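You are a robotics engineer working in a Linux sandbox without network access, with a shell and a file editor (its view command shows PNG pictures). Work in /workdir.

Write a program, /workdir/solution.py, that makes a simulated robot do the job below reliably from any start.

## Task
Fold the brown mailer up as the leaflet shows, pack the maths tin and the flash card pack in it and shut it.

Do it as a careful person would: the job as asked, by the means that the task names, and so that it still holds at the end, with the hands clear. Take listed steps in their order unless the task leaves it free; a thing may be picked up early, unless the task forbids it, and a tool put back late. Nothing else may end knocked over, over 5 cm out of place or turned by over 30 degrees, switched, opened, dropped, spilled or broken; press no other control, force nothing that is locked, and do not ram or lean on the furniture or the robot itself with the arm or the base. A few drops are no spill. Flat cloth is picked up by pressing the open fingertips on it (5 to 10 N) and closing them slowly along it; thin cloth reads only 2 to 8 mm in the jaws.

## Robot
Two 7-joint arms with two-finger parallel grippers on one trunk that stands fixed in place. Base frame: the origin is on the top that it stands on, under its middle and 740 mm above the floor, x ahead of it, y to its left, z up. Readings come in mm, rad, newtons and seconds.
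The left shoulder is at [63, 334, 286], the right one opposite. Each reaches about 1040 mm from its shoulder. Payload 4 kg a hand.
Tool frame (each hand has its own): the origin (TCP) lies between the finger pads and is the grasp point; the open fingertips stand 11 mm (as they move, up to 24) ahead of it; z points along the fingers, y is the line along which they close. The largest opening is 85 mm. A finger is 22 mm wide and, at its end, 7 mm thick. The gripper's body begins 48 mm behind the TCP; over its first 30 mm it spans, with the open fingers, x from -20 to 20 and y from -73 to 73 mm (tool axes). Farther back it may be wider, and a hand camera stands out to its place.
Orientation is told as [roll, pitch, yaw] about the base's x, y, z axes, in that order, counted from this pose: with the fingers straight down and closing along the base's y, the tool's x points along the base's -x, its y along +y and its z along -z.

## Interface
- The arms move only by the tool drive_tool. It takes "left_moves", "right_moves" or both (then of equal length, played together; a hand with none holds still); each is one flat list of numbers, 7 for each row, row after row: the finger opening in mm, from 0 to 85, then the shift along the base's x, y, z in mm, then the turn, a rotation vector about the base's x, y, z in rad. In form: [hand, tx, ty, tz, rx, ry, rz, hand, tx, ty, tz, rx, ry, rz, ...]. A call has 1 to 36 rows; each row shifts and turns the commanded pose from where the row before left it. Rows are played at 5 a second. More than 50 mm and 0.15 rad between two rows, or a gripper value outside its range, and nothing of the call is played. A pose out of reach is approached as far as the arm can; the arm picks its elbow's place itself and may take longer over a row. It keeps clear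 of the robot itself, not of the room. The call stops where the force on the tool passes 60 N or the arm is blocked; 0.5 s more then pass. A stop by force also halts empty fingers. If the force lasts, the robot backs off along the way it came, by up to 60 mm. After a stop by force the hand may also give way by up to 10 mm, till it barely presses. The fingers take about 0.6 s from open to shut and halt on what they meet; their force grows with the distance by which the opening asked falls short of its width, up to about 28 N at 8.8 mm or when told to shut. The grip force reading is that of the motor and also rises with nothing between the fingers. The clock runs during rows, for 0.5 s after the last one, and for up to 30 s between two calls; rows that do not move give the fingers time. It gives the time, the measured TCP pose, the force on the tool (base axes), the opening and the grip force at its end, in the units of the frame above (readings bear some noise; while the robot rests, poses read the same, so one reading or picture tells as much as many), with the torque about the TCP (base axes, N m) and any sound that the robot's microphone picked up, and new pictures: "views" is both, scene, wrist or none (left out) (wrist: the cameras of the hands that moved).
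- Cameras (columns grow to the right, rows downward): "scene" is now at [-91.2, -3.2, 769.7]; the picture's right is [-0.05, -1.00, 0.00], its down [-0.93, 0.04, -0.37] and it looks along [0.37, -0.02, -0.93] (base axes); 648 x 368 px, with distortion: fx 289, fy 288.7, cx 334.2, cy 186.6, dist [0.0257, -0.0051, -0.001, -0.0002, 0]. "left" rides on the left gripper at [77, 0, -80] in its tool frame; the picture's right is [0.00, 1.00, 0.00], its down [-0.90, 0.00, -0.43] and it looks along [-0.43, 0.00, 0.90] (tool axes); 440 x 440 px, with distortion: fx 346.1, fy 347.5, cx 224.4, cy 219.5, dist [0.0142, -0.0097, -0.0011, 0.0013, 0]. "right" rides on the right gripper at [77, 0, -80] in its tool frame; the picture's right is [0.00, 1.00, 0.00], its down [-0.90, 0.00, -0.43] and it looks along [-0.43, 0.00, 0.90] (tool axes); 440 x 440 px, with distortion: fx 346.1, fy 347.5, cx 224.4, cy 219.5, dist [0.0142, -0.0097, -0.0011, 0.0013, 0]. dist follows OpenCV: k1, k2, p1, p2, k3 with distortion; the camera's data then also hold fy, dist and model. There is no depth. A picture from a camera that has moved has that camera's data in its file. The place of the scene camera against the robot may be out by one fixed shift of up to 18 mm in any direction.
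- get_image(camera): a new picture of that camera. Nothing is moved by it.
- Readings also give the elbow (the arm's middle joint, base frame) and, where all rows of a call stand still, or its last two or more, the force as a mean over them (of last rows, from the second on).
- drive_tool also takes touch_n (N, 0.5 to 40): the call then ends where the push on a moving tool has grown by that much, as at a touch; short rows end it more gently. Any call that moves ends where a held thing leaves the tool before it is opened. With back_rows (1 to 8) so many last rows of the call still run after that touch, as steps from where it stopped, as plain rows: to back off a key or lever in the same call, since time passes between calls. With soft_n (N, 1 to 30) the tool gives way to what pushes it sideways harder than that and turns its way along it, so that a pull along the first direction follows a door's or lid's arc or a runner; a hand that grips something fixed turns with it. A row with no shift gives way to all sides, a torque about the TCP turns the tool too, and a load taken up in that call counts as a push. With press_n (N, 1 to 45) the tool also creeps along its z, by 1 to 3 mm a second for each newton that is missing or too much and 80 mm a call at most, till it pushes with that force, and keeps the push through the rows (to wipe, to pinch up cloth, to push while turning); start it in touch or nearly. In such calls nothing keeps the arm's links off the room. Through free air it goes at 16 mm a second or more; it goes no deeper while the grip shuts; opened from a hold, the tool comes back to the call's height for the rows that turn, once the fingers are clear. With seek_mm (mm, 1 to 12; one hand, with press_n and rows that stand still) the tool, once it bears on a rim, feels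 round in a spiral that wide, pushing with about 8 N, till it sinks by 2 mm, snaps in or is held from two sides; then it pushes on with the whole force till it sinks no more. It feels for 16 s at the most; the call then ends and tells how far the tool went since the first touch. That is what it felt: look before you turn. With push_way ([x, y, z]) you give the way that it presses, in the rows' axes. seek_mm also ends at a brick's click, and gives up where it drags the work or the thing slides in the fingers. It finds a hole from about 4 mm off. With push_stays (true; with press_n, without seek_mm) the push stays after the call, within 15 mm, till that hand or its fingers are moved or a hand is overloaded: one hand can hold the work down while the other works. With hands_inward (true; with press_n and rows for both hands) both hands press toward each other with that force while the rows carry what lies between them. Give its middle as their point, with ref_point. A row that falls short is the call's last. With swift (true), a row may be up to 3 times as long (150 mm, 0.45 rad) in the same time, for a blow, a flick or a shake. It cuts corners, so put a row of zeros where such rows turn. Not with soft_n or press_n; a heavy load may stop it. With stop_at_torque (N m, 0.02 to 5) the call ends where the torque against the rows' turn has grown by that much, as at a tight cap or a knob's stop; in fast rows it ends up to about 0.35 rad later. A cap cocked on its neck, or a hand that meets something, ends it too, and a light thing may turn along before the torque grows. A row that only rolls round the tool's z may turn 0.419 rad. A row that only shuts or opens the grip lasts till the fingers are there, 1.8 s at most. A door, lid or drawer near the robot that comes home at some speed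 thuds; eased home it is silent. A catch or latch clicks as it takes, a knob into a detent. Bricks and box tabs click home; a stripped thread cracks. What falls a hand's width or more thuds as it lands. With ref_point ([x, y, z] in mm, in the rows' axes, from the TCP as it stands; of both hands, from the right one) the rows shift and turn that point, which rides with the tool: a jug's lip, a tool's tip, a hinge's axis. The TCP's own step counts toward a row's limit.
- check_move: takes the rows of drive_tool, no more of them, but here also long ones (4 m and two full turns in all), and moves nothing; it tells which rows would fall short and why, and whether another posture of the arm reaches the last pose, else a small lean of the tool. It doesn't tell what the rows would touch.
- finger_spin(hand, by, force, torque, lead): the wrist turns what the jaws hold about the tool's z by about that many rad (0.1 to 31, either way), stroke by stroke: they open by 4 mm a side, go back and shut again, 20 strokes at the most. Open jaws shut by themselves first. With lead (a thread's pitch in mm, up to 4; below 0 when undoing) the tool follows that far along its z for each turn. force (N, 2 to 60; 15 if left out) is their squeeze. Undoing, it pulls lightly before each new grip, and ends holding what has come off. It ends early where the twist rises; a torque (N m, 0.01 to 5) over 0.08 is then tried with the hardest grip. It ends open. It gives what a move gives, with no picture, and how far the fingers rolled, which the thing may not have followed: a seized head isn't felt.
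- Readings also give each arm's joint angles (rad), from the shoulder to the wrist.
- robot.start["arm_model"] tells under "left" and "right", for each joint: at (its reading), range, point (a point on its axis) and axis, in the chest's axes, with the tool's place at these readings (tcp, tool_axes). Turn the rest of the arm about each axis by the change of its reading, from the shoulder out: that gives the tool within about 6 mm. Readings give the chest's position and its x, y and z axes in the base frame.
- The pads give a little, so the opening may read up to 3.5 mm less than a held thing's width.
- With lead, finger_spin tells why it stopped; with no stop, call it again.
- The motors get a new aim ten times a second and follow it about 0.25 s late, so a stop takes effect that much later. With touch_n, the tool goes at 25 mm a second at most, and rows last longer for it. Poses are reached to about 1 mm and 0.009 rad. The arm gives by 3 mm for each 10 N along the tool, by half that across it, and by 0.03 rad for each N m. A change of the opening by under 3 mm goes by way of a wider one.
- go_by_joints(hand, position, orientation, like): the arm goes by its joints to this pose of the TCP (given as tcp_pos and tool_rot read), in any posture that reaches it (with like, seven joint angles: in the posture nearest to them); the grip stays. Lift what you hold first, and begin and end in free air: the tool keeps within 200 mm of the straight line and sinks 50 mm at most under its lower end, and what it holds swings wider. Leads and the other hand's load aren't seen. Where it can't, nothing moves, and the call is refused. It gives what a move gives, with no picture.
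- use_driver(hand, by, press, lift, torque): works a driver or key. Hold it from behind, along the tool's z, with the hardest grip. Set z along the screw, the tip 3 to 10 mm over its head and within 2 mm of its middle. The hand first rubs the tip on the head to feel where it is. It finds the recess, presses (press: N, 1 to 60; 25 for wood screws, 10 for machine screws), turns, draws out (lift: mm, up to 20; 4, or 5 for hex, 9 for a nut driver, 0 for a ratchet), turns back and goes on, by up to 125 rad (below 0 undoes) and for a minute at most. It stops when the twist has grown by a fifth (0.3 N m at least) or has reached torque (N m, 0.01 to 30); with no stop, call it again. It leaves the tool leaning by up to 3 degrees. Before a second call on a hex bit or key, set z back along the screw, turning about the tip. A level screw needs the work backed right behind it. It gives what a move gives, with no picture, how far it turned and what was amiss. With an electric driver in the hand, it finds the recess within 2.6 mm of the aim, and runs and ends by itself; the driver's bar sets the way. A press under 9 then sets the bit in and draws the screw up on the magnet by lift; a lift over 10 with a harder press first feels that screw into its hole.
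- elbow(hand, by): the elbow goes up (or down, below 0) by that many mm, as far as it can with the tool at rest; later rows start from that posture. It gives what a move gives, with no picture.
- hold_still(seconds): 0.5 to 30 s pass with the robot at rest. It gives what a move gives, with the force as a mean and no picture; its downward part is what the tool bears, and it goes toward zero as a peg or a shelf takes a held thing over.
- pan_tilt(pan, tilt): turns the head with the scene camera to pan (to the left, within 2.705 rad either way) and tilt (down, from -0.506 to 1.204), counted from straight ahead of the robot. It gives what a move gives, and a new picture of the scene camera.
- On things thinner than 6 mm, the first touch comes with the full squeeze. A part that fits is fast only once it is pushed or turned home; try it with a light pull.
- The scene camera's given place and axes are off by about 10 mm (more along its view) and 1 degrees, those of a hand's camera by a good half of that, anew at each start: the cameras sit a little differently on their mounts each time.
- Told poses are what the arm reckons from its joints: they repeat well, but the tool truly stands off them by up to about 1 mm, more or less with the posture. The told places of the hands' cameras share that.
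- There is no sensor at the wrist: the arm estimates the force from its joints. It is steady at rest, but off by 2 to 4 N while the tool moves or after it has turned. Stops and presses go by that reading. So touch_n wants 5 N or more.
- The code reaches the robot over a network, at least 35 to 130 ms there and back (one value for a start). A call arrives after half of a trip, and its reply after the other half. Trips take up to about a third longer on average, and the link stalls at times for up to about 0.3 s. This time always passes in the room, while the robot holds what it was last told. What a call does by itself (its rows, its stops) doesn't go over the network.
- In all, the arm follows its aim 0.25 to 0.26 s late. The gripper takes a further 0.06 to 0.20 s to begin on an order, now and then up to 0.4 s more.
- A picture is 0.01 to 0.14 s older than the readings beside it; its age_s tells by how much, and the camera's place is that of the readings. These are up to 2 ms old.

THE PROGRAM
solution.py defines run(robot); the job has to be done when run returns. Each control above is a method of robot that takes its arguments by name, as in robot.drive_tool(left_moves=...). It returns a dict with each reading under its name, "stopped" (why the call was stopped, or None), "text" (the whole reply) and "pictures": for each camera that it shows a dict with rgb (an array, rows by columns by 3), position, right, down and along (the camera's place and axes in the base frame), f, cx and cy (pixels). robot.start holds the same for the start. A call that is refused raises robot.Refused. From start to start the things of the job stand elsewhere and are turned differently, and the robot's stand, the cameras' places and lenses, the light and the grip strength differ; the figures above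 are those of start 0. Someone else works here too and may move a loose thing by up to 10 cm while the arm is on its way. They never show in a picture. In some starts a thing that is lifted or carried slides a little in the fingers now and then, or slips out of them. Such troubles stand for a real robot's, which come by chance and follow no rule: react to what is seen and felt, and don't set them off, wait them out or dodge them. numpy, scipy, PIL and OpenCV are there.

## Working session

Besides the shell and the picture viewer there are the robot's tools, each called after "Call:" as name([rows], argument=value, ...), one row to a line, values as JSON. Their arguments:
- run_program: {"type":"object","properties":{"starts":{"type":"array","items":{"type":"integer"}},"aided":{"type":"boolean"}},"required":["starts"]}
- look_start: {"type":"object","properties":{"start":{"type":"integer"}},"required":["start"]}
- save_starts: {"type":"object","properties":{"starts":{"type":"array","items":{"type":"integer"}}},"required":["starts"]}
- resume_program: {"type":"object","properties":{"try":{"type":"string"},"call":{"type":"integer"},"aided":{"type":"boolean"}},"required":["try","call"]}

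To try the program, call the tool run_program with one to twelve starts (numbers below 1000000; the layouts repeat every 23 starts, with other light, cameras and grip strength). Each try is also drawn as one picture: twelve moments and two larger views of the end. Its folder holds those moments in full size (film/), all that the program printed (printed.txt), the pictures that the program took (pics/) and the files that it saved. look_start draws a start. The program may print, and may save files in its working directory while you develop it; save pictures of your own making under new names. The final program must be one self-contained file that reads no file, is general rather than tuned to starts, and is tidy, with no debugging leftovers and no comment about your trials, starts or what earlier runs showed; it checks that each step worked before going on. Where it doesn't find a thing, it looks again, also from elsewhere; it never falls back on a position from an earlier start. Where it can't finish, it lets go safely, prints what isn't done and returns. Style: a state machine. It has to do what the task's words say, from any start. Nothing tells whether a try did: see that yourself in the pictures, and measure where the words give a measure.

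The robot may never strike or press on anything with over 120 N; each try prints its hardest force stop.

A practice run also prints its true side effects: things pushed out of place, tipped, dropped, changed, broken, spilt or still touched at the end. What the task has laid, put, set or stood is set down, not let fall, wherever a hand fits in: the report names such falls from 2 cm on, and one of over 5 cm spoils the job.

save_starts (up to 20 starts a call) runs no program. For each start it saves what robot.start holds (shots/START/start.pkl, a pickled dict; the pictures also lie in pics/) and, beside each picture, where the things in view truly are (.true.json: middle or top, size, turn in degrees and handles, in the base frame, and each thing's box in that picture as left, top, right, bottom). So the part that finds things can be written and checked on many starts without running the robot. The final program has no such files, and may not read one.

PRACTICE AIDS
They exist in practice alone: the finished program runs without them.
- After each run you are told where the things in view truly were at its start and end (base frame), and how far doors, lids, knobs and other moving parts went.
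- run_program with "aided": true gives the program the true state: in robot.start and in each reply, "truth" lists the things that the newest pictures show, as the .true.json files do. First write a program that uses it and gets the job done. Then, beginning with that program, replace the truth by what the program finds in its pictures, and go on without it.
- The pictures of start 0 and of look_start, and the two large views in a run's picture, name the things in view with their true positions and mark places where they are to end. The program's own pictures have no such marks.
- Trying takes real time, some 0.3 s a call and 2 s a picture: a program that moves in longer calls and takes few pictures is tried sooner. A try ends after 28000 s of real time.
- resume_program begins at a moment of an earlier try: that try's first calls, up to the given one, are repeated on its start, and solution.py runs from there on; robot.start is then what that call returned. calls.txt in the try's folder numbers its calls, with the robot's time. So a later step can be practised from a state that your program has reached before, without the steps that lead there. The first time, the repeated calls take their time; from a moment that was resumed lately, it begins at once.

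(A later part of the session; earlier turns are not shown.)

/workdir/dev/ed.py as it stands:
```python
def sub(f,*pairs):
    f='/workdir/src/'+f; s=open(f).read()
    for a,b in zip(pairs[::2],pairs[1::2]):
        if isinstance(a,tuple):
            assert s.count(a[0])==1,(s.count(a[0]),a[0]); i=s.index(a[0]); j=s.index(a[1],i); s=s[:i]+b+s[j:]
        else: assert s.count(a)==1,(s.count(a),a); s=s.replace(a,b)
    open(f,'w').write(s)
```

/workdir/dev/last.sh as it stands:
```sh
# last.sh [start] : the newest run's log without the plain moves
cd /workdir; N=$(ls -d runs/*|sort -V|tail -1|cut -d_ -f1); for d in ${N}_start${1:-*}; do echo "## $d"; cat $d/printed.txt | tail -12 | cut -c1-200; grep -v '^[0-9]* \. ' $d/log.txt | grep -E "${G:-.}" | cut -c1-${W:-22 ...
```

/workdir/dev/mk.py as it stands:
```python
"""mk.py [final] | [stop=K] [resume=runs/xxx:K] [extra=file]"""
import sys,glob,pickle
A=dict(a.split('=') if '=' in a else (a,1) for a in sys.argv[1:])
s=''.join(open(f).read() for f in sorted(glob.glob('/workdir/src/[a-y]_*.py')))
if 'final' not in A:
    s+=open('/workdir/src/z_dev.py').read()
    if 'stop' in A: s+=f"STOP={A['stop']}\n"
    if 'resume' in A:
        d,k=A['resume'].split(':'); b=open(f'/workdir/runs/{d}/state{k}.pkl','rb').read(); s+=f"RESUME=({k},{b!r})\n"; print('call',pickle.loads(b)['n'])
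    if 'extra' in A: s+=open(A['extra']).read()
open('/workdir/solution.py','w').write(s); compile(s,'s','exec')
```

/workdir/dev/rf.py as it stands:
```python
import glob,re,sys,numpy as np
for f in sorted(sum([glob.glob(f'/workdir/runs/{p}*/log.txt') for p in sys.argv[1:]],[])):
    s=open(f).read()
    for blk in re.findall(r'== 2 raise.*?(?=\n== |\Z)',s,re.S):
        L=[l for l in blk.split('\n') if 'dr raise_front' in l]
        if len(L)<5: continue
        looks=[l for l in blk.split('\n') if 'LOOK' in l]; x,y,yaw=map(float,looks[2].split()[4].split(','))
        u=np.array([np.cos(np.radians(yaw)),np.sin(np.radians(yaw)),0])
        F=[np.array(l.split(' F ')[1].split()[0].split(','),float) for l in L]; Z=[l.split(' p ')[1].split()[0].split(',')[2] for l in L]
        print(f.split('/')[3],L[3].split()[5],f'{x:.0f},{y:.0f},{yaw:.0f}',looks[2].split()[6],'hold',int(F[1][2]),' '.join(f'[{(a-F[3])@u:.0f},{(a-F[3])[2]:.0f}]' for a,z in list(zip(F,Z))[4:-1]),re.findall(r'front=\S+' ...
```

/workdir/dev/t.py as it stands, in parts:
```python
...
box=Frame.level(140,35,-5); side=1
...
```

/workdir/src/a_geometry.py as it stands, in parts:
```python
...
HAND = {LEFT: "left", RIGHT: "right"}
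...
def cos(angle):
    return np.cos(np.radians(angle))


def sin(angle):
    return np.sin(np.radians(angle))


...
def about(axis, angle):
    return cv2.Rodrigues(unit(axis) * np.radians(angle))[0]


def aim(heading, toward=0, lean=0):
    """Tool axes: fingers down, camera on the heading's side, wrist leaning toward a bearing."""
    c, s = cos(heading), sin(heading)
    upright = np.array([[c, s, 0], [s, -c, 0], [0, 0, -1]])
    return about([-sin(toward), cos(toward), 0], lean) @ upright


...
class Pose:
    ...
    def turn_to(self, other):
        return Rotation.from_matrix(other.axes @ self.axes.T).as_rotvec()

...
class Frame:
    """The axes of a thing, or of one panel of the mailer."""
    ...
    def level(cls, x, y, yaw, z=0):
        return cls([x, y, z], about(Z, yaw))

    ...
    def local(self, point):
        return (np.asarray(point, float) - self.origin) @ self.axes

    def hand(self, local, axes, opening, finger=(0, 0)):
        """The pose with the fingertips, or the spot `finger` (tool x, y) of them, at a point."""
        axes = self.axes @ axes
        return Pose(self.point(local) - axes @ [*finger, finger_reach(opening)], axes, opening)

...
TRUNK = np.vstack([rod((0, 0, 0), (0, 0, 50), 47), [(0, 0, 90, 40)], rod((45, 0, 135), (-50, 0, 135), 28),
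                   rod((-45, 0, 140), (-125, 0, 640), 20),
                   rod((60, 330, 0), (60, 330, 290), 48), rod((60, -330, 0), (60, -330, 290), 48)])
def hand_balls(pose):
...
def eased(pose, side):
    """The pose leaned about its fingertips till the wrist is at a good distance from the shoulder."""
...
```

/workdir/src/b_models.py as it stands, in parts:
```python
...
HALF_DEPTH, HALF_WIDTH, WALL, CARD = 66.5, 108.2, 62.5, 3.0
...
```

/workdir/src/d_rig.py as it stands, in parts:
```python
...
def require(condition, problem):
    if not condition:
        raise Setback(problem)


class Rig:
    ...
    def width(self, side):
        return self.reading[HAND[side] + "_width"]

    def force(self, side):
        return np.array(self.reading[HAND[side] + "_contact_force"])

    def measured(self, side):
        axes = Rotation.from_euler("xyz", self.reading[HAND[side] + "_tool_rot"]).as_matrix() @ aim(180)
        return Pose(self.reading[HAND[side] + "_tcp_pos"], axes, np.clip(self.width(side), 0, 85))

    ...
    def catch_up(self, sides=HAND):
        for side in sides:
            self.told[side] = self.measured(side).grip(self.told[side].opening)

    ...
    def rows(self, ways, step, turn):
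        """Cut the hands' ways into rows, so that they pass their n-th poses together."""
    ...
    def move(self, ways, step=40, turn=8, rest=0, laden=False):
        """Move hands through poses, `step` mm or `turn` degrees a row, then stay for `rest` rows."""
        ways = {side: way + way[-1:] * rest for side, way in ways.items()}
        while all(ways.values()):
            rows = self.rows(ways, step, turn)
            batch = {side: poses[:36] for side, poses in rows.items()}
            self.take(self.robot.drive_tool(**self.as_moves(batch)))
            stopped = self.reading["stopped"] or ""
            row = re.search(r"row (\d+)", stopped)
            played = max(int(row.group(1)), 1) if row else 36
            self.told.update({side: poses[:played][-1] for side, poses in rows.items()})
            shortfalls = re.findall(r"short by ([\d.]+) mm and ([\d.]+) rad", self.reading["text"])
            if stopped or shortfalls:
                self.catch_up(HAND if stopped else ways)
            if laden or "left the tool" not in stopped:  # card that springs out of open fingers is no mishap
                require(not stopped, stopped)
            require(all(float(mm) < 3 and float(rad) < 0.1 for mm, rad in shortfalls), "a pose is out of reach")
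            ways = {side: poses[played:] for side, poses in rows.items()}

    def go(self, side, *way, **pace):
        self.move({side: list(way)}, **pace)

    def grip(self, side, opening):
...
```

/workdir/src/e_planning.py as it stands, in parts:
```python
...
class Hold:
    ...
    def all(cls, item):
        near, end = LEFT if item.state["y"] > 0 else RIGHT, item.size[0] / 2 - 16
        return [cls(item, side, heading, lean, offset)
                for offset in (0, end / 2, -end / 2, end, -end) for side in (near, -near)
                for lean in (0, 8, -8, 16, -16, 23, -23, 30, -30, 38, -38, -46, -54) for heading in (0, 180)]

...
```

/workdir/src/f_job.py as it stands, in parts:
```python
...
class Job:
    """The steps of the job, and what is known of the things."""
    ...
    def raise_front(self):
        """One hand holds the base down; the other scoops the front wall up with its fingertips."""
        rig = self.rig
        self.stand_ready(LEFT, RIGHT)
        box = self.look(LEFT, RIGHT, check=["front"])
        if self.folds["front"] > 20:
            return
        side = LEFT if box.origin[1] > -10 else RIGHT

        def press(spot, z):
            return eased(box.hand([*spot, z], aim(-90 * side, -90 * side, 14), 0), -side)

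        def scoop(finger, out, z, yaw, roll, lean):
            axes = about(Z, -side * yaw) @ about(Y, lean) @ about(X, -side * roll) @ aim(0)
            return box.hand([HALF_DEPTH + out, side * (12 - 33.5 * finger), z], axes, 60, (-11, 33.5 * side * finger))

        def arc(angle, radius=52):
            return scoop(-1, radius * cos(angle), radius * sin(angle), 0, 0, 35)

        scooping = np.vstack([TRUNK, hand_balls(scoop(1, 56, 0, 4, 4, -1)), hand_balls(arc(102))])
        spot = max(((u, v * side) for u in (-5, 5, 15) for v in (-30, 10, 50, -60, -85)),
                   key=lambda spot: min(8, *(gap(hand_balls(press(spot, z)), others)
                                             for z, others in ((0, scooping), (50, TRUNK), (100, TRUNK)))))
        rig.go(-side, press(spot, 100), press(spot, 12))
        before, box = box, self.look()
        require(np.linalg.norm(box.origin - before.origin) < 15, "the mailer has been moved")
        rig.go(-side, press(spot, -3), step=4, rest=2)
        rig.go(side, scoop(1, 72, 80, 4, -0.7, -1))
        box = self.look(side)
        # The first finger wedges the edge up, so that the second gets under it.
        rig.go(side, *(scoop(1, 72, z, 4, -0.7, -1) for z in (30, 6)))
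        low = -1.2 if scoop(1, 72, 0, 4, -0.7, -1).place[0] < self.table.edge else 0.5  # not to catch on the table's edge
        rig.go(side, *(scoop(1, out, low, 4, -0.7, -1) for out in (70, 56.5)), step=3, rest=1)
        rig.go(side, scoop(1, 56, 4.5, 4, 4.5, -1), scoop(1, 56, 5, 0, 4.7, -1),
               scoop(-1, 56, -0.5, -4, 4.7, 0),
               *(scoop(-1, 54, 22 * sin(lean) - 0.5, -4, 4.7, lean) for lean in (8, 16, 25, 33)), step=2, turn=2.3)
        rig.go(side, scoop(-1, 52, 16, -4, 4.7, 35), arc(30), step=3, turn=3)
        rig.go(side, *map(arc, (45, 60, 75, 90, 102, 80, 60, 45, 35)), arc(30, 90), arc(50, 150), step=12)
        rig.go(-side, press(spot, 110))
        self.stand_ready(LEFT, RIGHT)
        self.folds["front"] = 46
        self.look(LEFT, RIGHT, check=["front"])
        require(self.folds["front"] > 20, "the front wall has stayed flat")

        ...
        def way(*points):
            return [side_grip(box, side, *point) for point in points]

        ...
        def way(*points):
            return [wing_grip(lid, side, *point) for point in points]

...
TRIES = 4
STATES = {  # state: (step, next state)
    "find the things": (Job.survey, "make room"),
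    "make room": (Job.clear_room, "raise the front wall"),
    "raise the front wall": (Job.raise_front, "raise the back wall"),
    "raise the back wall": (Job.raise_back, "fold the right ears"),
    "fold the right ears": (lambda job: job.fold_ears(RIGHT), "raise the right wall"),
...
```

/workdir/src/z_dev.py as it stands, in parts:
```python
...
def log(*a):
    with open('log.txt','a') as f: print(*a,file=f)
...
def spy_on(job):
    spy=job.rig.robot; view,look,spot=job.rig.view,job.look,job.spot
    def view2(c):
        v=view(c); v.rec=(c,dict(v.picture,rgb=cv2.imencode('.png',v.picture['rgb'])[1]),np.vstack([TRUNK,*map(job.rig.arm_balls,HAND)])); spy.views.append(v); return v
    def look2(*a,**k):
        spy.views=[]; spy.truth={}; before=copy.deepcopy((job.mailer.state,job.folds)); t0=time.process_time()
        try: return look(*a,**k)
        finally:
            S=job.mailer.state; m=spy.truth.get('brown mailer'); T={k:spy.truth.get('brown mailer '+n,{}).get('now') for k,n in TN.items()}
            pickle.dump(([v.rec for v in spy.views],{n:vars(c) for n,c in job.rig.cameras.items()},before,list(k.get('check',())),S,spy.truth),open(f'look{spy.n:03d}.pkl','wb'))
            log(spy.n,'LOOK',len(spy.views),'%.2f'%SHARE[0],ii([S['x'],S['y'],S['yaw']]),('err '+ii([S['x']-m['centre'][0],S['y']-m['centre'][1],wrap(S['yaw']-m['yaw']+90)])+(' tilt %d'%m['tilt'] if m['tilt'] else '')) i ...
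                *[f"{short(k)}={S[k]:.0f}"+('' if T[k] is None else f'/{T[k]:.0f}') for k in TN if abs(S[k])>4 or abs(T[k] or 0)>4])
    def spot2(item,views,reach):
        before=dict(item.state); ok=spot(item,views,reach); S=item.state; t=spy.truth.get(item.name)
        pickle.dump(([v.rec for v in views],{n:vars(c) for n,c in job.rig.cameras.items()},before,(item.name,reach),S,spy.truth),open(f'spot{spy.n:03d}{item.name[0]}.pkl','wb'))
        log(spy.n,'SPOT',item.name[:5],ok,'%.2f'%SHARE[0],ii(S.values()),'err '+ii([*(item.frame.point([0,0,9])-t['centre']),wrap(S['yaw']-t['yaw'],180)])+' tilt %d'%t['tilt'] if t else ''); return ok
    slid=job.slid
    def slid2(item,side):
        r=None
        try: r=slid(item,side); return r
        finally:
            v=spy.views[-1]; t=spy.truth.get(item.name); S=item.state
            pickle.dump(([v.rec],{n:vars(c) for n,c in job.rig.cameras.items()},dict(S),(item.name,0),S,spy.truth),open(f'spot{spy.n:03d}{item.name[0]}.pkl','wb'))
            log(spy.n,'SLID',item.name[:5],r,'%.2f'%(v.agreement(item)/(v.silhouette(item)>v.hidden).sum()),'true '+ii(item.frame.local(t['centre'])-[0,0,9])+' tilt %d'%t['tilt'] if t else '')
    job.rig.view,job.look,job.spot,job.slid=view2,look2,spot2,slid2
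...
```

```bash
cd /workdir; G='SLID|!!' W=190 sh dev/last.sh | grep -v -E '^(Could|The|Not)|left the tool'; python3 dev/rf.py 059; awk '/^== 2/{p=1} p' runs/059_start17/log.txt | sed -n 12,28p | cut -c1-150;  awk '/^== 2/{p=1} p' runs/059_start22/log.txt | sed -n 1,28p | grep -v let_go| cut -c1-150
```

```text
## runs/059_start0
11 !! refused go_by_joints survey:979 it found no way there; nothing moved
46 SLID flash 0 0.94 true 0,1,0 tilt 0
48 SLID flash 0 0.95 true 0,1,1 tilt 0
50 SLID flash 0 0.94 true 0,0,0 tilt 0
267 SLID maths 6 0.90 true 4,0,0 tilt 0
269 SLID maths 0 0.92 true 5,0,0 tilt 0
271 SLID maths 0 0.92 true 4,1,-1 tilt 0
285 SLID maths 0 0.91 true 3,0,0 tilt 0
287 SLID maths 0 0.94 true 3,0,0 tilt 0
289 SLID maths 0 0.94 true 3,0,0 tilt 0
304 SLID flash 0 0.91 true 1,0,0 tilt 0
306 SLID flash 0 0.95 true 0,0,0 tilt 0
308 SLID flash 2 0.92 true 1,0,0 tilt 0
## runs/059_start17
29 SLID maths None -0.71 true -42,-46,0 tilt 0
60 SLID maths 0 0.87 true 0,0,0 tilt 0
62 SLID maths 0 0.93 true 0,1,0 tilt 0
65 SLID maths 0 0.92 true -2,0,0 tilt 0
98 !! hold_front:945 stopped in row 3 (left hand): the force on the tool passed its limit at 60 N (the readings are from after the stop); the commanded pose is now the measured one
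101 !! let_go:910 left hand out of reach, approached as far as the arm can: row 11 (row 11: joint 6 at its end (1 is at the shoulder); short by 13.0 mm and 0.0 rad)
113 !! hold_front:945 stopped in row 4 (left hand): the force on the tool passed its limit at 60 N (the readings are from after the stop); the commanded pose is now the measured one
128 !! hold_front:945 stopped in row 5 (left hand): the force on the tool passed its limit at 60 N (the readings are from after the stop); the commanded pose is now the measured one
143 !! hold_front:945 stopped in row 5 (left hand): the force on the tool passed its limit at 60 N (the readings are from after the stop); the commanded pose is now the measured one
## runs/059_start20
29 SLID maths -2 0.84 true 3,1,0 tilt 0
31 SLID maths 0 0.82 true 3,1,0 tilt 0
33 SLID maths 0 0.82 true 2,0,-1 tilt 0
165 !! squeeze:1228 right hand out of reach, approached as far as the arm can: row 1 (row 1: the arm can't take that pose from this posture; short by 0.0 mm and 0.105 rad)
254 SLID maths 0 0.90 true 1,1,0 tilt 0
256 SLID maths 0 0.93 true 2,1,0 tilt 0
258 SLID maths 0 0.96 true 2,1,0 tilt 0
273 SLID flash 0 0.96 true 0,1,0 tilt 0
275 SLID flash 0 0.97 true 0,1,0 tilt 0
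277 SLID flash 0 0.97 true 0,-1,1 tilt 0
## runs/059_start22
29 SLID maths 0 0.89 true 2,2,0 tilt 0
31 SLID maths 0 0.88 true 2,0,0 tilt 0
33 SLID maths 0 0.89 true 2,-1,0 tilt 0
198 !! squeeze:1228 right hand out of reach, approached as far as the arm can: row 1 (row 1: the arm can't take that pose from this posture; short by 0.0 mm and 0.07 rad)
252 SLID maths 0 0.88 true 3,0,0 tilt 0
254 SLID maths 0 0.92 true 2,-1,0 tilt 0
256 SLID maths 0 0.96 true 4,0,0 tilt 0
271 SLID flash 0 0.94 true -1,0,0 tilt 0
273 SLID flash 0 0.94 true 0,0,0 tilt 0
275 SLID flash -2 0.93 true 1,-1,0 tilt 0
## runs/059_start5
29 SLID maths 0 0.91 true 0,1,0 tilt 0
31 SLID maths -2 0.89 true 0,-1,0 tilt 0
33 SLID maths -2 0.89 true 0,-1,0 tilt 0
164 !! squeeze:1228 right hand out of reach, approached as far as the arm can: row 1 (row 1: the arm can't take that pose from this posture; short by 0.0 mm and 0.07 rad)
219 SLID maths 0 0.90 true 1,2,0 tilt 0
221 SLID maths -2 0.94 true 1,-1,0 tilt 0
223 SLID maths 0 0.92 true 1,0,-1 tilt 0
238 SLID flash 0 0.88 true 2,1,0 tilt 0
240 SLID flash -2 0.90 true 2,0,0 tilt 0
243 SLID flash 2 0.77 true 2,1,1 tilt 0
## runs/059_start8
29 SLID flash 0 0.95 true 3,-1,0 tilt 0
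31 SLID flash -2 0.92 true 2,0,0 tilt 0
33 SLID flash -2 0.91 true 2,1,0 tilt 0
220 SLID maths 0 0.87 true -1,1,0 tilt 0
222 SLID maths 0 0.92 true 0,-1,0 tilt 0
225 SLID maths 0 0.92 true -2,0,0 tilt 0
240 SLID flash 0 0.95 true 2,-1,0 tilt 0
242 SLID flash 0 0.95 true 2,0,0 tilt 0
244 SLID flash -2 0.90 true 2,0,0 tilt 0
059_start0 r 182,-128,32 -1,0,0 hold 19 [7,2] [4,1] [-1,1] [-2,2] ['front=4/5'] 
059_start0 r 176,-134,30 -1,-1,0 hold 20 [10,1] [4,0] [10,-2] [2,0] ['front=46/44'] 
059_start17 l 198,106,21 -1,0,-1 hold 20 [14,1] [3,4] [11,1] [1,0] [-0,0] ['front=21/21'] !!
059_start20 l 218,-7,24 -1,-1,0 hold 17 [10,1] [4,2] [10,-1] [0,0] ['front=47/45'] 
059_start22 l 155,121,-3 1,0,0 hold 16 [11,0] [5,0] [12,0] [-0,0] ['front=54/14'] 
059_start22 l 149,122,-1 1,-1,0 hold 16 [8,0] [1,1] [5,-2] [0,-1] ['front=45/46'] 
059_start5 l 259,94,-25 3,-1,0 hold 16 [8,-1] [2,-2] [10,-2] [0,-2] ['front=45/43'] 
059_start8 r 257,-74,-3 0,0,0 hold 16 [9,2] [4,1] [12,-2] [-1,0] ['front=44/43'] 
85 . 177.0 dr raise_front:1040 l p 329,174,24 F 4,1,3 w 60.5 q -17,54,-38,112,8,45,-48 
86 . 178.9 dr raise_front:1043 l p 324,168,35 F 11,7,0 w 61.2 q -12,54,-37,108,9,53,-49 
87 . 180.5 dr raise_front:1044 l p 309,160,55 F 2,1,-1 w 60.7 q -12,51,-40,111,8,52,-51 
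87 !! raise_front:1044 stopped in row 6 (left hand): the held thing left the tool; th
88 . 185.7 dr raise_front:1044 l p 364,183,125 F 1,0,-1 w 60.0 q -15,47,-41,98,6,71,-47 
89 . 186.8 dr raise_front:1045 r p 207,72,132 F 2,-3,0 w 0.0 q 54,25,-11,115,-11,32,-123 
90 . 189.3 dr stand_ready:893 r p 390,-220,209 F 0,-4,0 w 85.2 q -14,25,-15,103,-19,71,-47 
91 . 190.9 dr stand_ready:893 l p 390,219,211 F 0,1,0 w 84.7 q -30,29,-40,103,-9,68,-59 
92 . 192.6 go stand_ready:894 l p 390,220,210 F 1,0,-1 w 84.7 q -17,26,-20,103,-18,70,-49 
95 LOOK 3 0.95 189,104,24 err -1,0,0 front=21/21
== 3 raise the back wall from call 95 t 192.6
96 . 198.1 dr hold_front:943 l p 332,246,48 F -1,0,-1 w 46.1 q -27,79,-42,83,8,92,49 
97 LOOK 1 0.97 189,103,24 err -1,-1,0 front=20/21
98 . 199.5 dr hold_front:945 l p 316,237,41 F 2,0,1 w 46.1 q -27,79,-42,86,8,88,48 
98 !! hold_front:945 stopped in row 3 (left hand): the force on the tool passed its limit at 60 N (the readings are from after the stop); the commande
99 . 200.8 dr let_go:910 l p 315,236,43 F -1,-1,5 w 71.3 q -27,79,-42,86,8,88,48 
100 . 202.4 dr let_go:910 l p 392,272,74 F 0,0,0 w 70.8 q -25,79,-42,68,7,104,50 
== 2 raise the front wall from call 39 t 84.6
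40 . 89.4 go stand_ready:894 r p 390,-220,210 F -3,-2,-2 w 85.1 q -15,25,-18,103,-18,71,-48 
41 . 92.5 go stand_ready:894 l p 390,220,210 F -5,1,3 w 85.1 q -16,25,-18,103,-18,70,-48 
44 LOOK 3 0.98 155,121,-3 err 1,0,0
45 . 96.8 dr raise_front:1030 r p 148,86,34 F -3,-3,-1 w 0.0 q 76,35,0,125,-21,7,-149 
46 LOOK 1 1.00 155,120,-3 err 1,-1,0
47 . 99.0 dr raise_front:1033 r p 148,86,28 F -4,-4,16 w 0.0 q 75,36,-1,125,-21,5,-148 
48 . 101.4 dr raise_front:1034 l p 307,122,99 F -4,1,2 w 59.9 q 24,24,-21,126,18,33,-52 
50 LOOK 2 0.93 155,121,-3 err 1,0,0
51 . 103.0 dr raise_front:1037 l p 307,124,25 F -6,1,2 w 59.9 q 32,34,-12,130,25,18,-58 
52 . 105.4 dr raise_front:1039 l p 297,124,20 F 5,1,2 w 59.6 q 35,35,-9,132,26,14,-61 
53 . 110.6 dr raise_front:1040 l p 301,129,24 F -1,0,2 w 59.9 q 0,55,-36,107,11,53,-41 
54 . 112.6 dr raise_front:1043 l p 293,125,36 F 6,1,2 w 60.8 q 5,55,-36,103,13,60,-42 
55 . 118.6 dr raise_front:1044 l p 338,123,125 F -6,2,2 w 59.9 q 3,49,-39,92,10,78,-40 
56 . 120.5 dr raise_front:1045 r p 148,86,133 F -1,0,-3 w 0.0 q 83,21,10,120,-15,26,-155 
57 . 124.3 dr stand_ready:893 r p 390,-219,210 F -4,-2,-1 w 85.1 q -3,24,-1,104,-24,73,-41 
58 . 126.5 dr stand_ready:893 l p 389,220,210 F -5,2,2 w 85.1 q -25,27,-32,103,-12,68,-55 
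59 . 127.9 go stand_ready:894 l p 390,220,210 F -4,1,2 w 85.1 q -16,25,-19,103,-18,70,-49 
62 LOOK 3 0.24 176,121,-9 err 28,-1,-8 front=54/14
69 . 137.7 go stand_ready:894 l p 389,220,210 F -4,1,3 w 85.1 q -15,25,-18,103,-18,71,-48 
70 . 139.5 go stand_ready:894 r p 390,-219,210 F -3,-1,-2 w 85.1 q -16,25,-18,103,-18,70,-48 
73 LOOK 3 0.97 147,122,-1 err -1,0,0 front=12/14
```

```bash
cd /workdir; ls runs/048_start6 | grep -v pkl; ls dev; ls runs/059_start17/film | head -20; for r in 045_start17 058_start17 059_start17; do awk '/^== 2/{p=1} p' runs/$r/log.txt | grep 'dr raise_front' | sed -n 4,9p | cut -c1-110; echo; done
```

```text
calls.txt
film
film.png
log.txt
pics
printed.txt
solution.py
dry.py
ed.py
exp.py
exp_old.py
jig.py
jig.txt
last.sh
lib0.py
lib1.py
lib1_old.py
mk.py
mk.sh
mont.py
planar.py
proto
rect.py
rf.py
rl.py
rs.py
rv.py
sq.sh
survey.py
t.py
t1.py
t2.py
top.py
vt.py
x_drop.py
x_foot.py
x_sq.py
x_sq0.py
00_0s.png
01_16s.png
02_45s.png
03_73s.png
04_92s.png
05_120s.png
06_130s.png
07_161s.png
08_187s.png
09_217s.png
10_248s.png
11_282s.png
47 . 105.2 dr raise_front:956 l p 335,172,25 F 2,0,0 w 60.0 q 25,34,-8,131,19,17,-67 
48 . 107.6 dr raise_front:957 l p 326,168,20 F 13,5,0 w 59.5 q 29,34,-5,132,19,14,-70 
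49 . 112.8 dr raise_front:958 l p 328,174,24 F 5,2,2 w 60.5 q -17,54,-38,112,8,45,-48 
50 . 114.7 dr raise_front:961 l p 324,167,36 F 12,3,0 w 61.2 q -12,54,-37,108,9,52,-49 
51 . 120.7 dr raise_front:962 l p 364,185,124 F 0,0,0 w 60.0 q -16,47,-42,98,6,71,-47 
52 . 121.8 dr raise_front:963 r p 206,71,133 F 0,-3,0 w 0.0 q 52,25,-13,115,-10,32,-125 

47 . 105.5 dr raise_front:1005 l p 335,172,25 F 2,1,0 w 60.0 q 25,34,-8,131,19,17,-67 
48 . 107.8 dr raise_front:1007 l p 327,167,19 F 12,5,1 w 59.5 q 29,34,-5,132,19,14,-70 
49 . 113.0 dr raise_front:1008 l p 328,173,24 F 5,1,2 w 60.5 q -17,54,-38,112,8,45,-48 
50 . 114.9 dr raise_front:1011 l p 322,167,35 F 12,5,0 w 60.7 q -12,54,-38,108,10,53,-50 
51 . 120.8 dr raise_front:1012 l p 364,184,125 F 1,0,0 w 60.0 q -16,47,-42,98,6,71,-47 
52 . 122.0 dr raise_front:1013 r p 207,71,133 F 2,-3,0 w 0.0 q 53,24,-12,115,-10,32,-124 

83 . 169.5 dr raise_front:1037 l p 336,172,25 F 1,1,-1 w 60.0 q 25,34,-8,130,19,17,-67 
84 . 171.8 dr raise_front:1039 l p 326,167,20 F 14,5,0 w 60.0 q 29,34,-5,132,19,14,-70 
85 . 177.0 dr raise_front:1040 l p 329,174,24 F 4,1,3 w 60.5 q -17,54,-38,112,8,45,-48 
86 . 178.9 dr raise_front:1043 l p 324,168,35 F 11,7,0 w 61.2 q -12,54,-37,108,9,53,-49 
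87 . 180.5 dr raise_front:1044 l p 309,160,55 F 2,1,-1 w 60.7 q -12,51,-40,111,8,52,-51 
88 . 185.7 dr raise_front:1044 l p 364,183,125 F 1,0,-1 w 60.0 q -15,47,-41,98,6,71,-47 
```

```bash
cd /workdir; diff <(awk '/def raise_front/{p=1} /def raise_back/{p=0} p' runs/048_start6/solution.py) <(awk '/def raise_front/{p=1} /def raise_back/{p=0} p' solution.py); cat dev/x_foot.py; cat dev/mont.py; grep -h "^8[0-9] " runs/059_start17/calls.txt | head -3
```

```text
32c32,33
<         rig.go(side, *(scoop(1, out, -1.2, 4, -0.7, -1) for out in (70, 56.5)), step=3, rest=1)
---
>         low = -1.2 if scoop(1, 72, 0, 4, -0.7, -1).place[0] < self.table.edge else 0.5  # not to catch on the table's edge
>         rig.go(side, *(scoop(1, out, low, 4, -0.7, -1) for out in (70, 56.5)), step=3, rest=1)
def foot(job,side,tag):
    spy=job.rig.robot; spy.truth={}; spy.get_image(camera='scene'); spy.get_image(camera=HAND[side]); T=spy.truth
    try: o,tp,i=(T['brown mailer '+TN[k,side]]['now'] for k in ('outer','top','inner'))
    except KeyError: log('FOOT',tag,'unseen'); return
    log('FOOT',tag,f'o {o:.1f} t {tp:.1f} v {63*cos(o)+6.8*cos(o+tp)+60*cos(o+tp+i):.2f} z {63*sin(o)+6.8*sin(o+tp)+60*sin(o+tp+i):.2f}','w',job.rig.width(side),'F',ii(job.rig.force(side)),'cl',job.rig.clicks,*[f"{short(k)} {T.get('brown mailer '+TN[k],{}).get('now')}" for k in ('front','back')])
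sq0=Job.squeeze
def squeeze(self,side,box):
    go=self.rig.go
    def go2(*a,**k): go(*a,**k); foot(self,side,a[-1].opening)
    foot(self,side,'start'); self.rig.go=go2
    try: sq0(self,side,box)
    finally: self.rig.go=go
Job.squeeze=squeeze
import sys,cv2,numpy as np,os
# mont.py cols scale gain files...
cols=int(sys.argv[1]); sc=float(sys.argv[2]); g=float(sys.argv[3]); ims=[]
for f in sys.argv[4:]:
    im=cv2.imread(f); im=np.clip(im*g,0,255).astype('uint8'); im=cv2.resize(im,None,fx=sc,fy=sc,interpolation=cv2.INTER_CUBIC if sc>1 else cv2.INTER_AREA)
    cv2.putText(im,os.path.basename(f)[:-4],(4,16),0,0.5,(0,255,255),1); ims.append(im)
h=max(i.shape[0] for i in ims); w=max(i.shape[1] for i in ims)
out=np.zeros((h*-(-len(ims)//cols),w*cols,3),'uint8')
for k,i in enumerate(ims): out[k//cols*h:k//cols*h+i.shape[0],k%cols*w:k%cols*w+i.shape[1]]=i
cv2.imwrite('/workdir/pics/a.png',out)
80 168.1 s drive_tool
81 168.2 s get_image
82 168.2 s get_image
```

```bash
cd /workdir/dev; cat > x_scoop.py <<'E'
rf0=Job.raise_front
def raise_front(self):
    rig=self.rig; go=rig.go; spy=rig.robot; n=[0]
    def go2(side,*way,**k):
        if way[0].opening!=60 or k.get('step',40)>12: return go(side,*way,**k)
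        for p in way:
            go(side,p,**k); n[0]+=1
            if n[0]>14: continue
            spy.truth={}; r=spy.get_image(camera=HAND[side]); T=spy.truth; cv2.imwrite(f's{n[0]:02d}.png',r['pictures'][HAND[side]]['rgb'][...,::-1]); m=T.get('brown mailer')
            if m:
                B=Frame.level(*T['brown mailer inside']['top'][:2],m['yaw']-90) if 0 else Frame.level(*m['centre'][:2],m['yaw']-90); P=rig.measured(side)
                c=[B.local(P.tip+P.axes@[-11,33.5*side*f,0])-[HALF_DEPTH,0,0] for f in (1,-1)]
                log('SC',n[0],'front',T.get('brown mailer front wall',{}).get('now'),'box',m['centre'],m['yaw'],m['tilt'],'f1',c[0],'f2',c[1],'F',B.axes.T@rig.force(side),'H',B.axes.T@rig.force(-side),'w',rig.width(side))
    rig.go=go2
    try: rf0(self)
    finally: rig.go=go
STATES['raise the front wall']=(raise_front,STATES['raise the front wall'][1]); TRIES=1
E
python3 mk.py resume=059_start22:2 stop=2 extra=x_scoop.py
```

```text
call 39
```

Call:
resume_program(try="059_start22", call=39, aided=true)

```text
start 22: the program ran to its end; ended at 149 s after 61 calls; force stops 0; side effects: none; picture: runs/060_start22/film.png
truly, at the start (base frame, mm): brown mailer middle [154.0, 121.0, 2.0], turned 87.0 degrees; maths tin middle [179.0, -219.0, 9.0], turned 36.0 degrees; brown mailer inside top [150.0, 122.0, 3.0], turned 87.0 degrees; flash card pack middle [201.0, 528.0, 9.0], turned -179.0 degrees; brown mailer front wall middle [252.0, 116.0, 2.0], turned to 0.0 degrees (shut 90.0, open 0.0); brown mailer left front ear middle [244.0, -18.0, 2.0], turned to -0.0 degrees (shut 90.0, open 0.0); leaflet middle [-134.0, 503.0, 133.0], turned 99.0 degrees; brown mailer right front ear middle [258.0, 251.0, 2.0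], turned to -0.0 degrees (shut 90.0, open 0.0); brown mailer left outer wall middle [147.0, -18.0, 2.0], turned to 0.0 degrees (shut 90.0, open 0.0); brown mailer left wall top middle [145.0, -53.0, 2.0], turned to 0.0 degrees (shut 90.0, open 0.0); brown mailer left inner wall middle [143.0, -88.0, 2.0], turned to 0.0 degrees (shut 90.0, open 0.0); brown mailer right outer wall middle [162.0, 261.0, 2.0], turned to 0.0 degrees (shut 90.0, open 0.0)
truly, at the end (base frame, mm): brown mailer middle [149.0, 122.0, 2.0], turned 89.0 degrees; maths tin middle [202.0, -520.0, 9.0], turned 0.0 degrees; brown mailer inside top [145.0, 122.0, 3.0], turned 89.0 degrees; flash card pack middle [201.0, 528.0, 9.0], turned -179.0 degrees; brown mailer right front ear middle [249.0, 255.0, 4.0], turned to -0.0 degrees (shut 90.0, open 0.0); brown mailer front wall middle [247.0, 120.0, 4.0], turned to 4.9 degrees (shut 90.0, open 0.0); brown mailer right outer wall middle [153.0, 262.0, 2.0], turned to 0.1 degrees (shut 90.0, open 0.0); brown mailer right wall top middle [154.0, 297.0, 2.0], turned to -0.0 degrees (shut 90.0, open 0.0); brown mailer right inner wall middle [154.0, 331.0, 2.0], turned to -0.0 degrees (shut 90.0, open 0.0); brown mailer left front ear middle [243.0, -15.0, 4.0], turned to 0.0 degrees (shut 90.0, open 0.0); brown mailer left inner wall middle [144.0, -87.0, 2.0], turned to -0.0 degrees (shut 90.0, open 0.0); brown mailer left wall top middle [145.0, -53.0, 2.0], turned to -0.0 degrees (shut 90.0, open 0.0)
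truly, parts that move: brown mailer front wall turns from 90 (shut) to 0 (open) degrees: 0 at the start, 0 to 15 on the way, 4.9 at the end; brown mailer left front ear turns from 90 (shut) to 0 (open) degrees: -0 at the start, -0 to -0 on the way, 0 at the end; brown mailer right front ear turns from 90 (shut) to 0 (open) degrees: -0 at the start, -0 to -0 on the way, -0 at the end; brown mailer left outer wall turns from 90 (shut) to 0 (open) degrees: 0 at the start, 0 to 0.2 on the way, 0.2 at the end; brown mailer left wall top turns from 90 (shut) to 0 (open) degrees: 0 at the start, 0 to 0 on the way, -0 at the end; brown mailer left inner wall turns from 90 (shut) to 0 (open) degrees: 0 at the start, 0 to 0 on the way, -0 at the end; brown mailer right outer wall turns from 90 (shut) to 0 (open) degrees: 0 at the start, 0 to 0.1 on the way, 0.1 at the end; brown mailer right wall top turns from 90 (shut) to 0 (open) degrees: 0 at the start, 0 to 0 on the way, -0 at the end
Could not raise the front wall: the front wall has stayed flat
Not done: raise the front wall, raise the back wall, fold the right ears, raise the right wall, fold the left ears, raise the left wall, roll the right wall, roll the left wall, pack the maths tin, pack the flash cards, fold the right wing, fold the left wing and the tuck flap, shut the lid
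```

```bash
cd /workdir; G='SC|!!|LOOK' sh dev/last.sh; d=$(ls -d runs/*|sort -V|tail -1); python3 dev/mont.py 4 0.75 1.3 $d/s0[23568].png $d/s1[012].png
```

```text
## runs/060_start22
Could not raise the front wall: the front wall has stayed flat
Not done: raise the front wall, raise the back wall, fold the right ears, raise the right wall, fold the left ears, raise the left wall, roll the right wall, roll the left wall, pack the maths tin, pa
44 LOOK 3 0.96 155,121,-3 err 1,0,0
46 LOOK 1 1.00 155,120,-3 err 1,-1,0
50 LOOK 2 0.92 156,121,-3 err 2,0,0
SC 1 front 0.0 box [154.0, 121.0, 2.0] 87.0 0 f1 [ 71.6 -22.5  -0.1] f2 [76.4 44.4  0.5] F [-3.9  0.5  5.7] H [-3.8 -4.1 15.8] w 59.9
SC 2 front 0.0 box [154.0, 121.0, 2.0] 87.0 0 f1 [ 63.4 -21.9  -0.2] f2 [67.3 45.   0.5] F [3.9 0.6 3. ] H [-3.8 -4.4 15.7] w 59.6
SC 3 front 4.5 box [154.0, 122.0, 2.0] 87.0 0 f1 [ 62.7 -23.3   4.9] f2 [67.1 43.3 -0.1] F [4.4 0.3 2.6] H [-3.4 -4.9 16.1] w 59.6
SC 4 front 4.9 box [154.0, 122.0, 2.0] 87.0 0 f1 [ 62.6 -23.2   5.5] f2 [62.7 43.5 -0. ] F [4.3 1.1 0.3] H [-3.3 -4.8 16.5] w 59.6
SC 5 front 4.5 box [153.0, 122.0, 2.0] 87.0 0 f1 [ 66.3 -22.6   5.6] f2 [62.5 44.  -0.1] F [2.  0.8 3.8] H [-3.6 -4.2 16.8] w 59.9
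SC 6 front 7.0 box [152.0, 122.0, 2.0] 88.0 0 f1 [ 65.9 -23.8   8.2] f2 [62.1 42.9  2.9] F [1.2 1.9 0.7] H [-5.5 -4.1 16.4] w 60.5
SC 7 front 9.6 box [152.0, 122.0, 2.0] 88.0 0 f1 [ 65.1 -24.1  11. ] f2 [60.9 42.5  5.8] F [-1.6  3.2  2.7] H [-5.5 -4.3 16.7] w 60.5
SC 8 front 11.8 box [152.0, 122.0, 2.0] 88.0 0 f1 [ 65.5 -23.9  14. ] f2 [60.2 42.7  9. ] F [-1.5  0.1  3.1] H [-5.4 -4.1 16.6] w 59.9
SC 9 front 12.9 box [152.0, 122.0, 2.0] 88.0 0 f1 [ 66.1 -23.7  16.6] f2 [60.2 42.9 11.9] F [-2.1  0.9  2.5] H [-5.2 -4.2 16.2] w 59.9
SC 10 front 15.0 box [152.0, 122.0, 2.0] 88.0 0 f1 [ 65.5 -23.6  19. ] f2 [59.2 42.9 14.1] F [-0.6  3.6 -2.9] H [-5.4 -4.6 16. ] w 60.5
SC 11 front 4.9 box [149.0, 123.0, 2.0] 89.0 0 f1 [ 50.  -26.9  25.8] f2 [52.3 40.1 25.8] F [-5.3  0.4  1.6] H [-5.5 -3.2 17. ] w 59.9
SC 12 front 4.9 box [149.0, 123.0, 2.0] 89.0 0 f1 [ 42.2 -27.1  37. ] f2 [44.5 39.8 36.9] F [-4.2  1.2  0.4] H [-5.5 -3.1 17. ] w 59.9
SC 13 front 4.9 box [149.0, 123.0, 2.0] 89.0 0 f1 [ 31.6 -27.2  45.4] f2 [33.9 39.8 45.4] F [-3.3  1.7  1.9] H [-5.5 -3.  16.9] w 59.9
SC 14 front 4.9 box [149.0, 123.0, 2.0] 89.0 0 f1 [ 18.3 -25.7  49.9] f2 [20.8 41.3 49.9] F [-3.5  0.5  1.8] H [-5.5 -3.1 16.9] w 59.9
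94 LOOK 3 0.98 150,122,-1 err 1,0,0 front=6/5
```

View /workdir/pics/a.png

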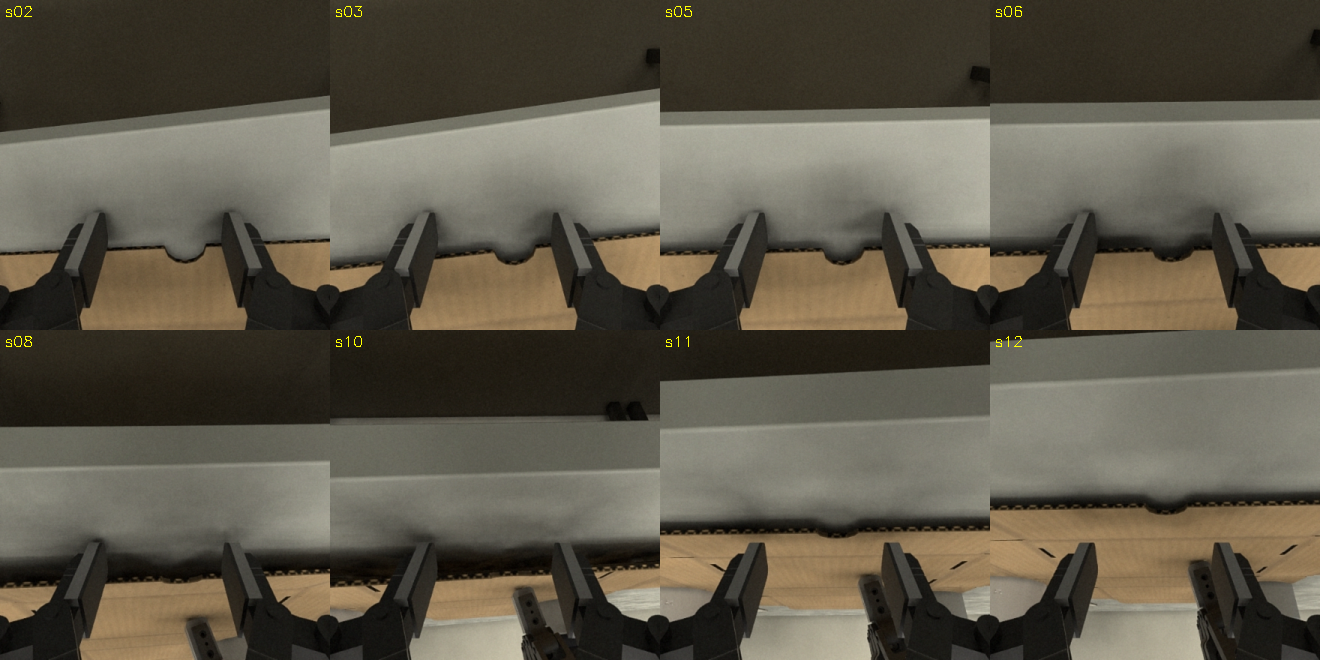

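```bash
cd /workdir/dev; cat > /tmp/e.py <<'E'
import sys; sys.path.insert(0,'/workdir/dev')
from ed import sub
sub('d_rig.py',
('''            self.told.update({side: poses[:played][-1]''','''    def go(self, side'''),
'''            self.told.update({side: poses[:played][-1] for side, poses in rows.items()})
            ways = {side: poses[played:] for side, poses in rows.items()}
            shortfalls = re.findall(r"short by ([\\d.]+) mm and ([\\d.]+) rad", self.reading["text"])
            if stopped:
                ways = {side: ways.get(side) or [self.told[side]] for side in HAND}
            if stopped or shortfalls:
                self.catch_up(ways)
            if laden or "left the tool" not in stopped:  # card that springs out of open fingers is no mishap
                require(not stopped, stopped)
            require(all(float(mm) < 3 and float(rad) < 0.15 for mm, rad in shortfalls), "a pose is out of reach")

''')
sub('f_job.py',
'''        if self.folds["front"] > 20:
''','''        if self.folds["front"] > 37:
''',
'''self.folds["front"] > 20, "the front wall has stayed flat"''','''self.folds["front"] > 37, "the front wall has not come up"''',
('''        def scoop(finger, out''','''        spot = max(('''),
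'''        def scoop(finger, out, z, yaw, roll, lean):
            axes = about(Z, -side * yaw) @ about(Y, lean) @ about(X, -side * roll) @ aim(0)
            place = [HALF_DEPTH + out, side * (12 - 33.5 * finger), z]
            return eased(box.hand(place, axes, 60, (-11, 33.5 * side * finger)), side)

        def arc(angle, radius=51):
            return scoop(-1, radius * cos(angle), radius * sin(angle), 0, 0, 35)

        scooping = np.vstack([TRUNK, hand_balls(scoop(1, 56, 0, 4, 4, -1)), hand_balls(arc(102))])
''',
('''        rig.go(side, scoop(1, 56, 4.5, 4, 4.5, -1)''','''        rig.go(side, *map(arc, (45'''),
'''        rig.go(side, scoop(1, 56, 5.5, 4, 5, -1), scoop(1, 54.5, 11.5, 4, 10, -1), scoop(1, 54.5, 11.5, 0, 10, -1),
               scoop(-1, 54.5, 0, -4, 10, 0), step=2, turn=2.3)
        rig.go(side, *(scoop(-1, 54.5 - lean / 8, 22 * sin(lean), -4, 10 - lean / 3.5, lean) for lean in (8, 17, 26, 35)),
               arc(30), step=3, turn=3)
''')
sub('z_dev.py','''    slid=job.slid
''','''    move=job.rig.move
    def move2(ways,*a,**k):
        move(ways,*a,**k)
        for s in HAND:
            e=np.degrees(np.linalg.norm(job.rig.told[s].turn_to(job.rig.measured(s))))
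            if e>2.5: log(spy.n,'. rot off',HAND[s],round(e,1))
    job.rig.move=move2
    slid=job.slid
''')
E
python3 /tmp/e.py; python3 dry.py | grep -o '^[0-9]* \|\[raise_front[^]]*\]\|FAIL.*' | tr '\n' ' '; python3 mk.py resume=059_start22:2 stop=2 extra=x_scoop.py;  grep -A14 '!! squeeze.*reach' ../runs/059_start22/log.txt | cut -c1-150
```

```text
0  1  2  3  4  5  6  7  8  9  10  11  12  13  14  15  16  17  18  19  20  21  22  call 39
198 !! squeeze:1228 right hand out of reach, approached as far as the arm can: row 1 (row 1: the arm can't take that pose from this posture; short by 
199 . 378.3 dr squeeze:1229 r p 258,-114,42 F -3,-4,-4 w 15.7 q 53,29,10,136,-25,16,-6 
200 . 379.9 dr squeeze:1232 r p 257,-114,33 F -2,-4,-3 w 85.1 q 57,31,12,136,-24,15,-8 
201 . 381.3 dr squeeze:1233 r p 257,-114,128 F -2,-2,-4 w 85.1 q 68,15,25,130,-11,36,-20 
203 LOOK 2 0.89 230,-10,16 err 0,-1,0 front=88 back=90 feL=82/86 beL=82/85 oL=33/30 feR=90/90 beR=90/90 oR=89/90 tR=81/80 iR=98/99
204 . 383.2 dr press_wall:1194 r p 262,-108,96 F -2,-4,-4 w 0.0 q 65,21,22,131,-15,30,-16 
205 . 384.6 dr press_wall:1194 r p 262,-107,89 F -6,-4,19 w 0.0 q 64,22,21,132,-17,28,-14 
206 . 386.0 dr roll_wall:1172 l p 240,101,188 F -2,0,1 w 62.4 q 64,7,14,124,-2,49,-154 r p 300,-98,190 F -2,-4,-5 w 0.0 q 66,12,26,118,-7,51,-20 
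207 . 388.6 dr stand_ready:893 r p 390,-220,207 F -3,-2,-2 w 85.1 q 28,28,44,105,-38,83,-24 
208 . 392.1 go stand_ready:894 r p 390,-220,210 F -4,-3,-4 w 85.1 q -16,25,-19,103,-18,70,-48 
209 . 394.9 dr stand_ready:893 l p 390,222,210 F -5,1,2 w 85.1 q -4,24,-2,104,-24,73,-41 
== 9 roll the left wall from call 209 t 394.9
210 . 398.9 dr hold_front:943 l p 284,77,131 F -2,1,1 w 46.5 q 22,23,-30,119,12,42,15 
211 LOOK 1 0.98 232,-9,16 err 2,0,0 front=87/85 back=88/89 feL=83/83 beL=82/83 oL=32/30 feR=90/90 beR=90 oR=87 tR=81/92 iR=98
212 . 401.5 dr hold_front:945 l p 281,77,56 F -3,1,2 w 2.8 q 28,33,-23,124,18,29,9 
```

Call:
resume_program(try="059_start22", call=39, aided=true)

```text
start 22: the program ran to its end; ended at 141 s after 55 calls; force stops 0; side effects: none; picture: runs/061_start22/film.png
truly, at the start (base frame, mm): brown mailer middle [154.0, 121.0, 2.0], turned 87.0 degrees; maths tin middle [179.0, -219.0, 9.0], turned 36.0 degrees; brown mailer inside top [150.0, 122.0, 3.0], turned 87.0 degrees; flash card pack middle [201.0, 528.0, 9.0], turned -179.0 degrees; brown mailer front wall middle [252.0, 116.0, 2.0], turned to 0.0 degrees (shut 90.0, open 0.0); brown mailer left front ear middle [244.0, -18.0, 2.0], turned to -0.0 degrees (shut 90.0, open 0.0); leaflet middle [-134.0, 503.0, 133.0], turned 99.0 degrees; brown mailer right front ear middle [258.0, 251.0, 2.0], turned to -0.0 degrees (shut 90.0, open 0.0); brown mailer left outer wall middle [147.0, -18.0, 2.0], turned to 0.0 degrees (shut 90.0, open 0.0); brown mailer left wall top middle [145.0, -53.0, 2.0], turned to 0.0 degrees (shut 90.0, open 0.0); brown mailer left inner wall middle [143.0, -88.0, 2.0], turned to 0.0 degrees (shut 90.0, open 0.0); brown mailer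 right outer wall middle [162.0, 261.0, 2.0], turned to 0.0 degrees (shut 90.0, open 0.0)
truly, at the end (base frame, mm): brown mailer middle [150.0, 122.0, 2.0], turned 88.0 degrees; maths tin middle [202.0, -520.0, 9.0], turned 0.0 degrees; brown mailer inside top [146.0, 123.0, 3.0], turned 88.0 degrees; flash card pack middle [201.0, 528.0, 9.0], turned -179.0 degrees; brown mailer right front ear middle [242.0, 254.0, 23.0], turned to 0.0 degrees (shut 90.0, open 0.0); brown mailer front wall middle [238.0, 120.0, 24.0], turned to 46.5 degrees (shut 90.0, open 0.0); brown mailer right outer wall middle [155.0, 262.0, 2.0], turned to 0.0 degrees (shut 90.0, open 0.0); brown mailer left front ear middle [234.0, -15.0, 23.0], turned to 0.0 degrees (shut 90.0, open 0.0); brown mailer right wall top middle [156.0, 297.0, 2.0], turned to -0.0 degrees (shut 90.0, open 0.0); brown mailer right inner wall middle [157.0, 331.0, 2.0], turned to -0.0 degrees (shut 90.0, open 0.0); brown mailer left inner wall middle [144.0, -87.0, 2.0], turned to -0.0 degrees (shut 90.0, open 0.0); brown mailer left wall top middle [145.0, -52.0, 2.0], turned to -0.0 degrees (shut 90.0, open 0.0); brown mailer left outer wall middle [146.0, -18.0, 2.0], turned to 0.1 degrees (shut 90.0, open 0.0); brown mailer right back ear middle [58.0, 260.0, 2.0], turned to 0.0 degrees (shut 90.0, open 0.0); brown mailer back wall middle [52.0, 125.0, 2.0], turned to 0.0 degrees (shut 90.0, open 0.0)
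truly, parts that move: brown mailer front wall turns from 90 (shut) to 0 (open) degrees: 0 at the start, 0 to 96.2 on the way, 46.5 at the end; brown mailer left front ear turns from 90 (shut) to 0 (open) degrees: -0 at the start, -0 to -0 on the way, 0 at the end; brown mailer right front ear turns from 90 (shut) to 0 (open) degrees: -0 at the start, -0 to -0 on the way, 0 at the end; brown mailer left outer wall turns from 90 (shut) to 0 (open) degrees: 0 at the start, 0 to 0.1 on the way, 0.1 at the end; brown mailer left wall top turns from 90 (shut) to 0 (open) degrees: 0 at the start, 0 to 0 on the way, -0 at the end; brown mailer left inner wall turns from 90 (shut) to 0 (open) degrees: 0 at the start, 0 to 0 on the way, -0 at the end; brown mailer right outer wall turns from 90 (shut) to 0 (open) degrees: 0 at the start, 0 to 0 on the way, 0 at the end; brown mailer right wall top turns from 90 (shut) to 0 (open) degrees: 0 at the start, 0 to 0 on the way, -0 at the end
The mailer is folded, packed and shut.
```

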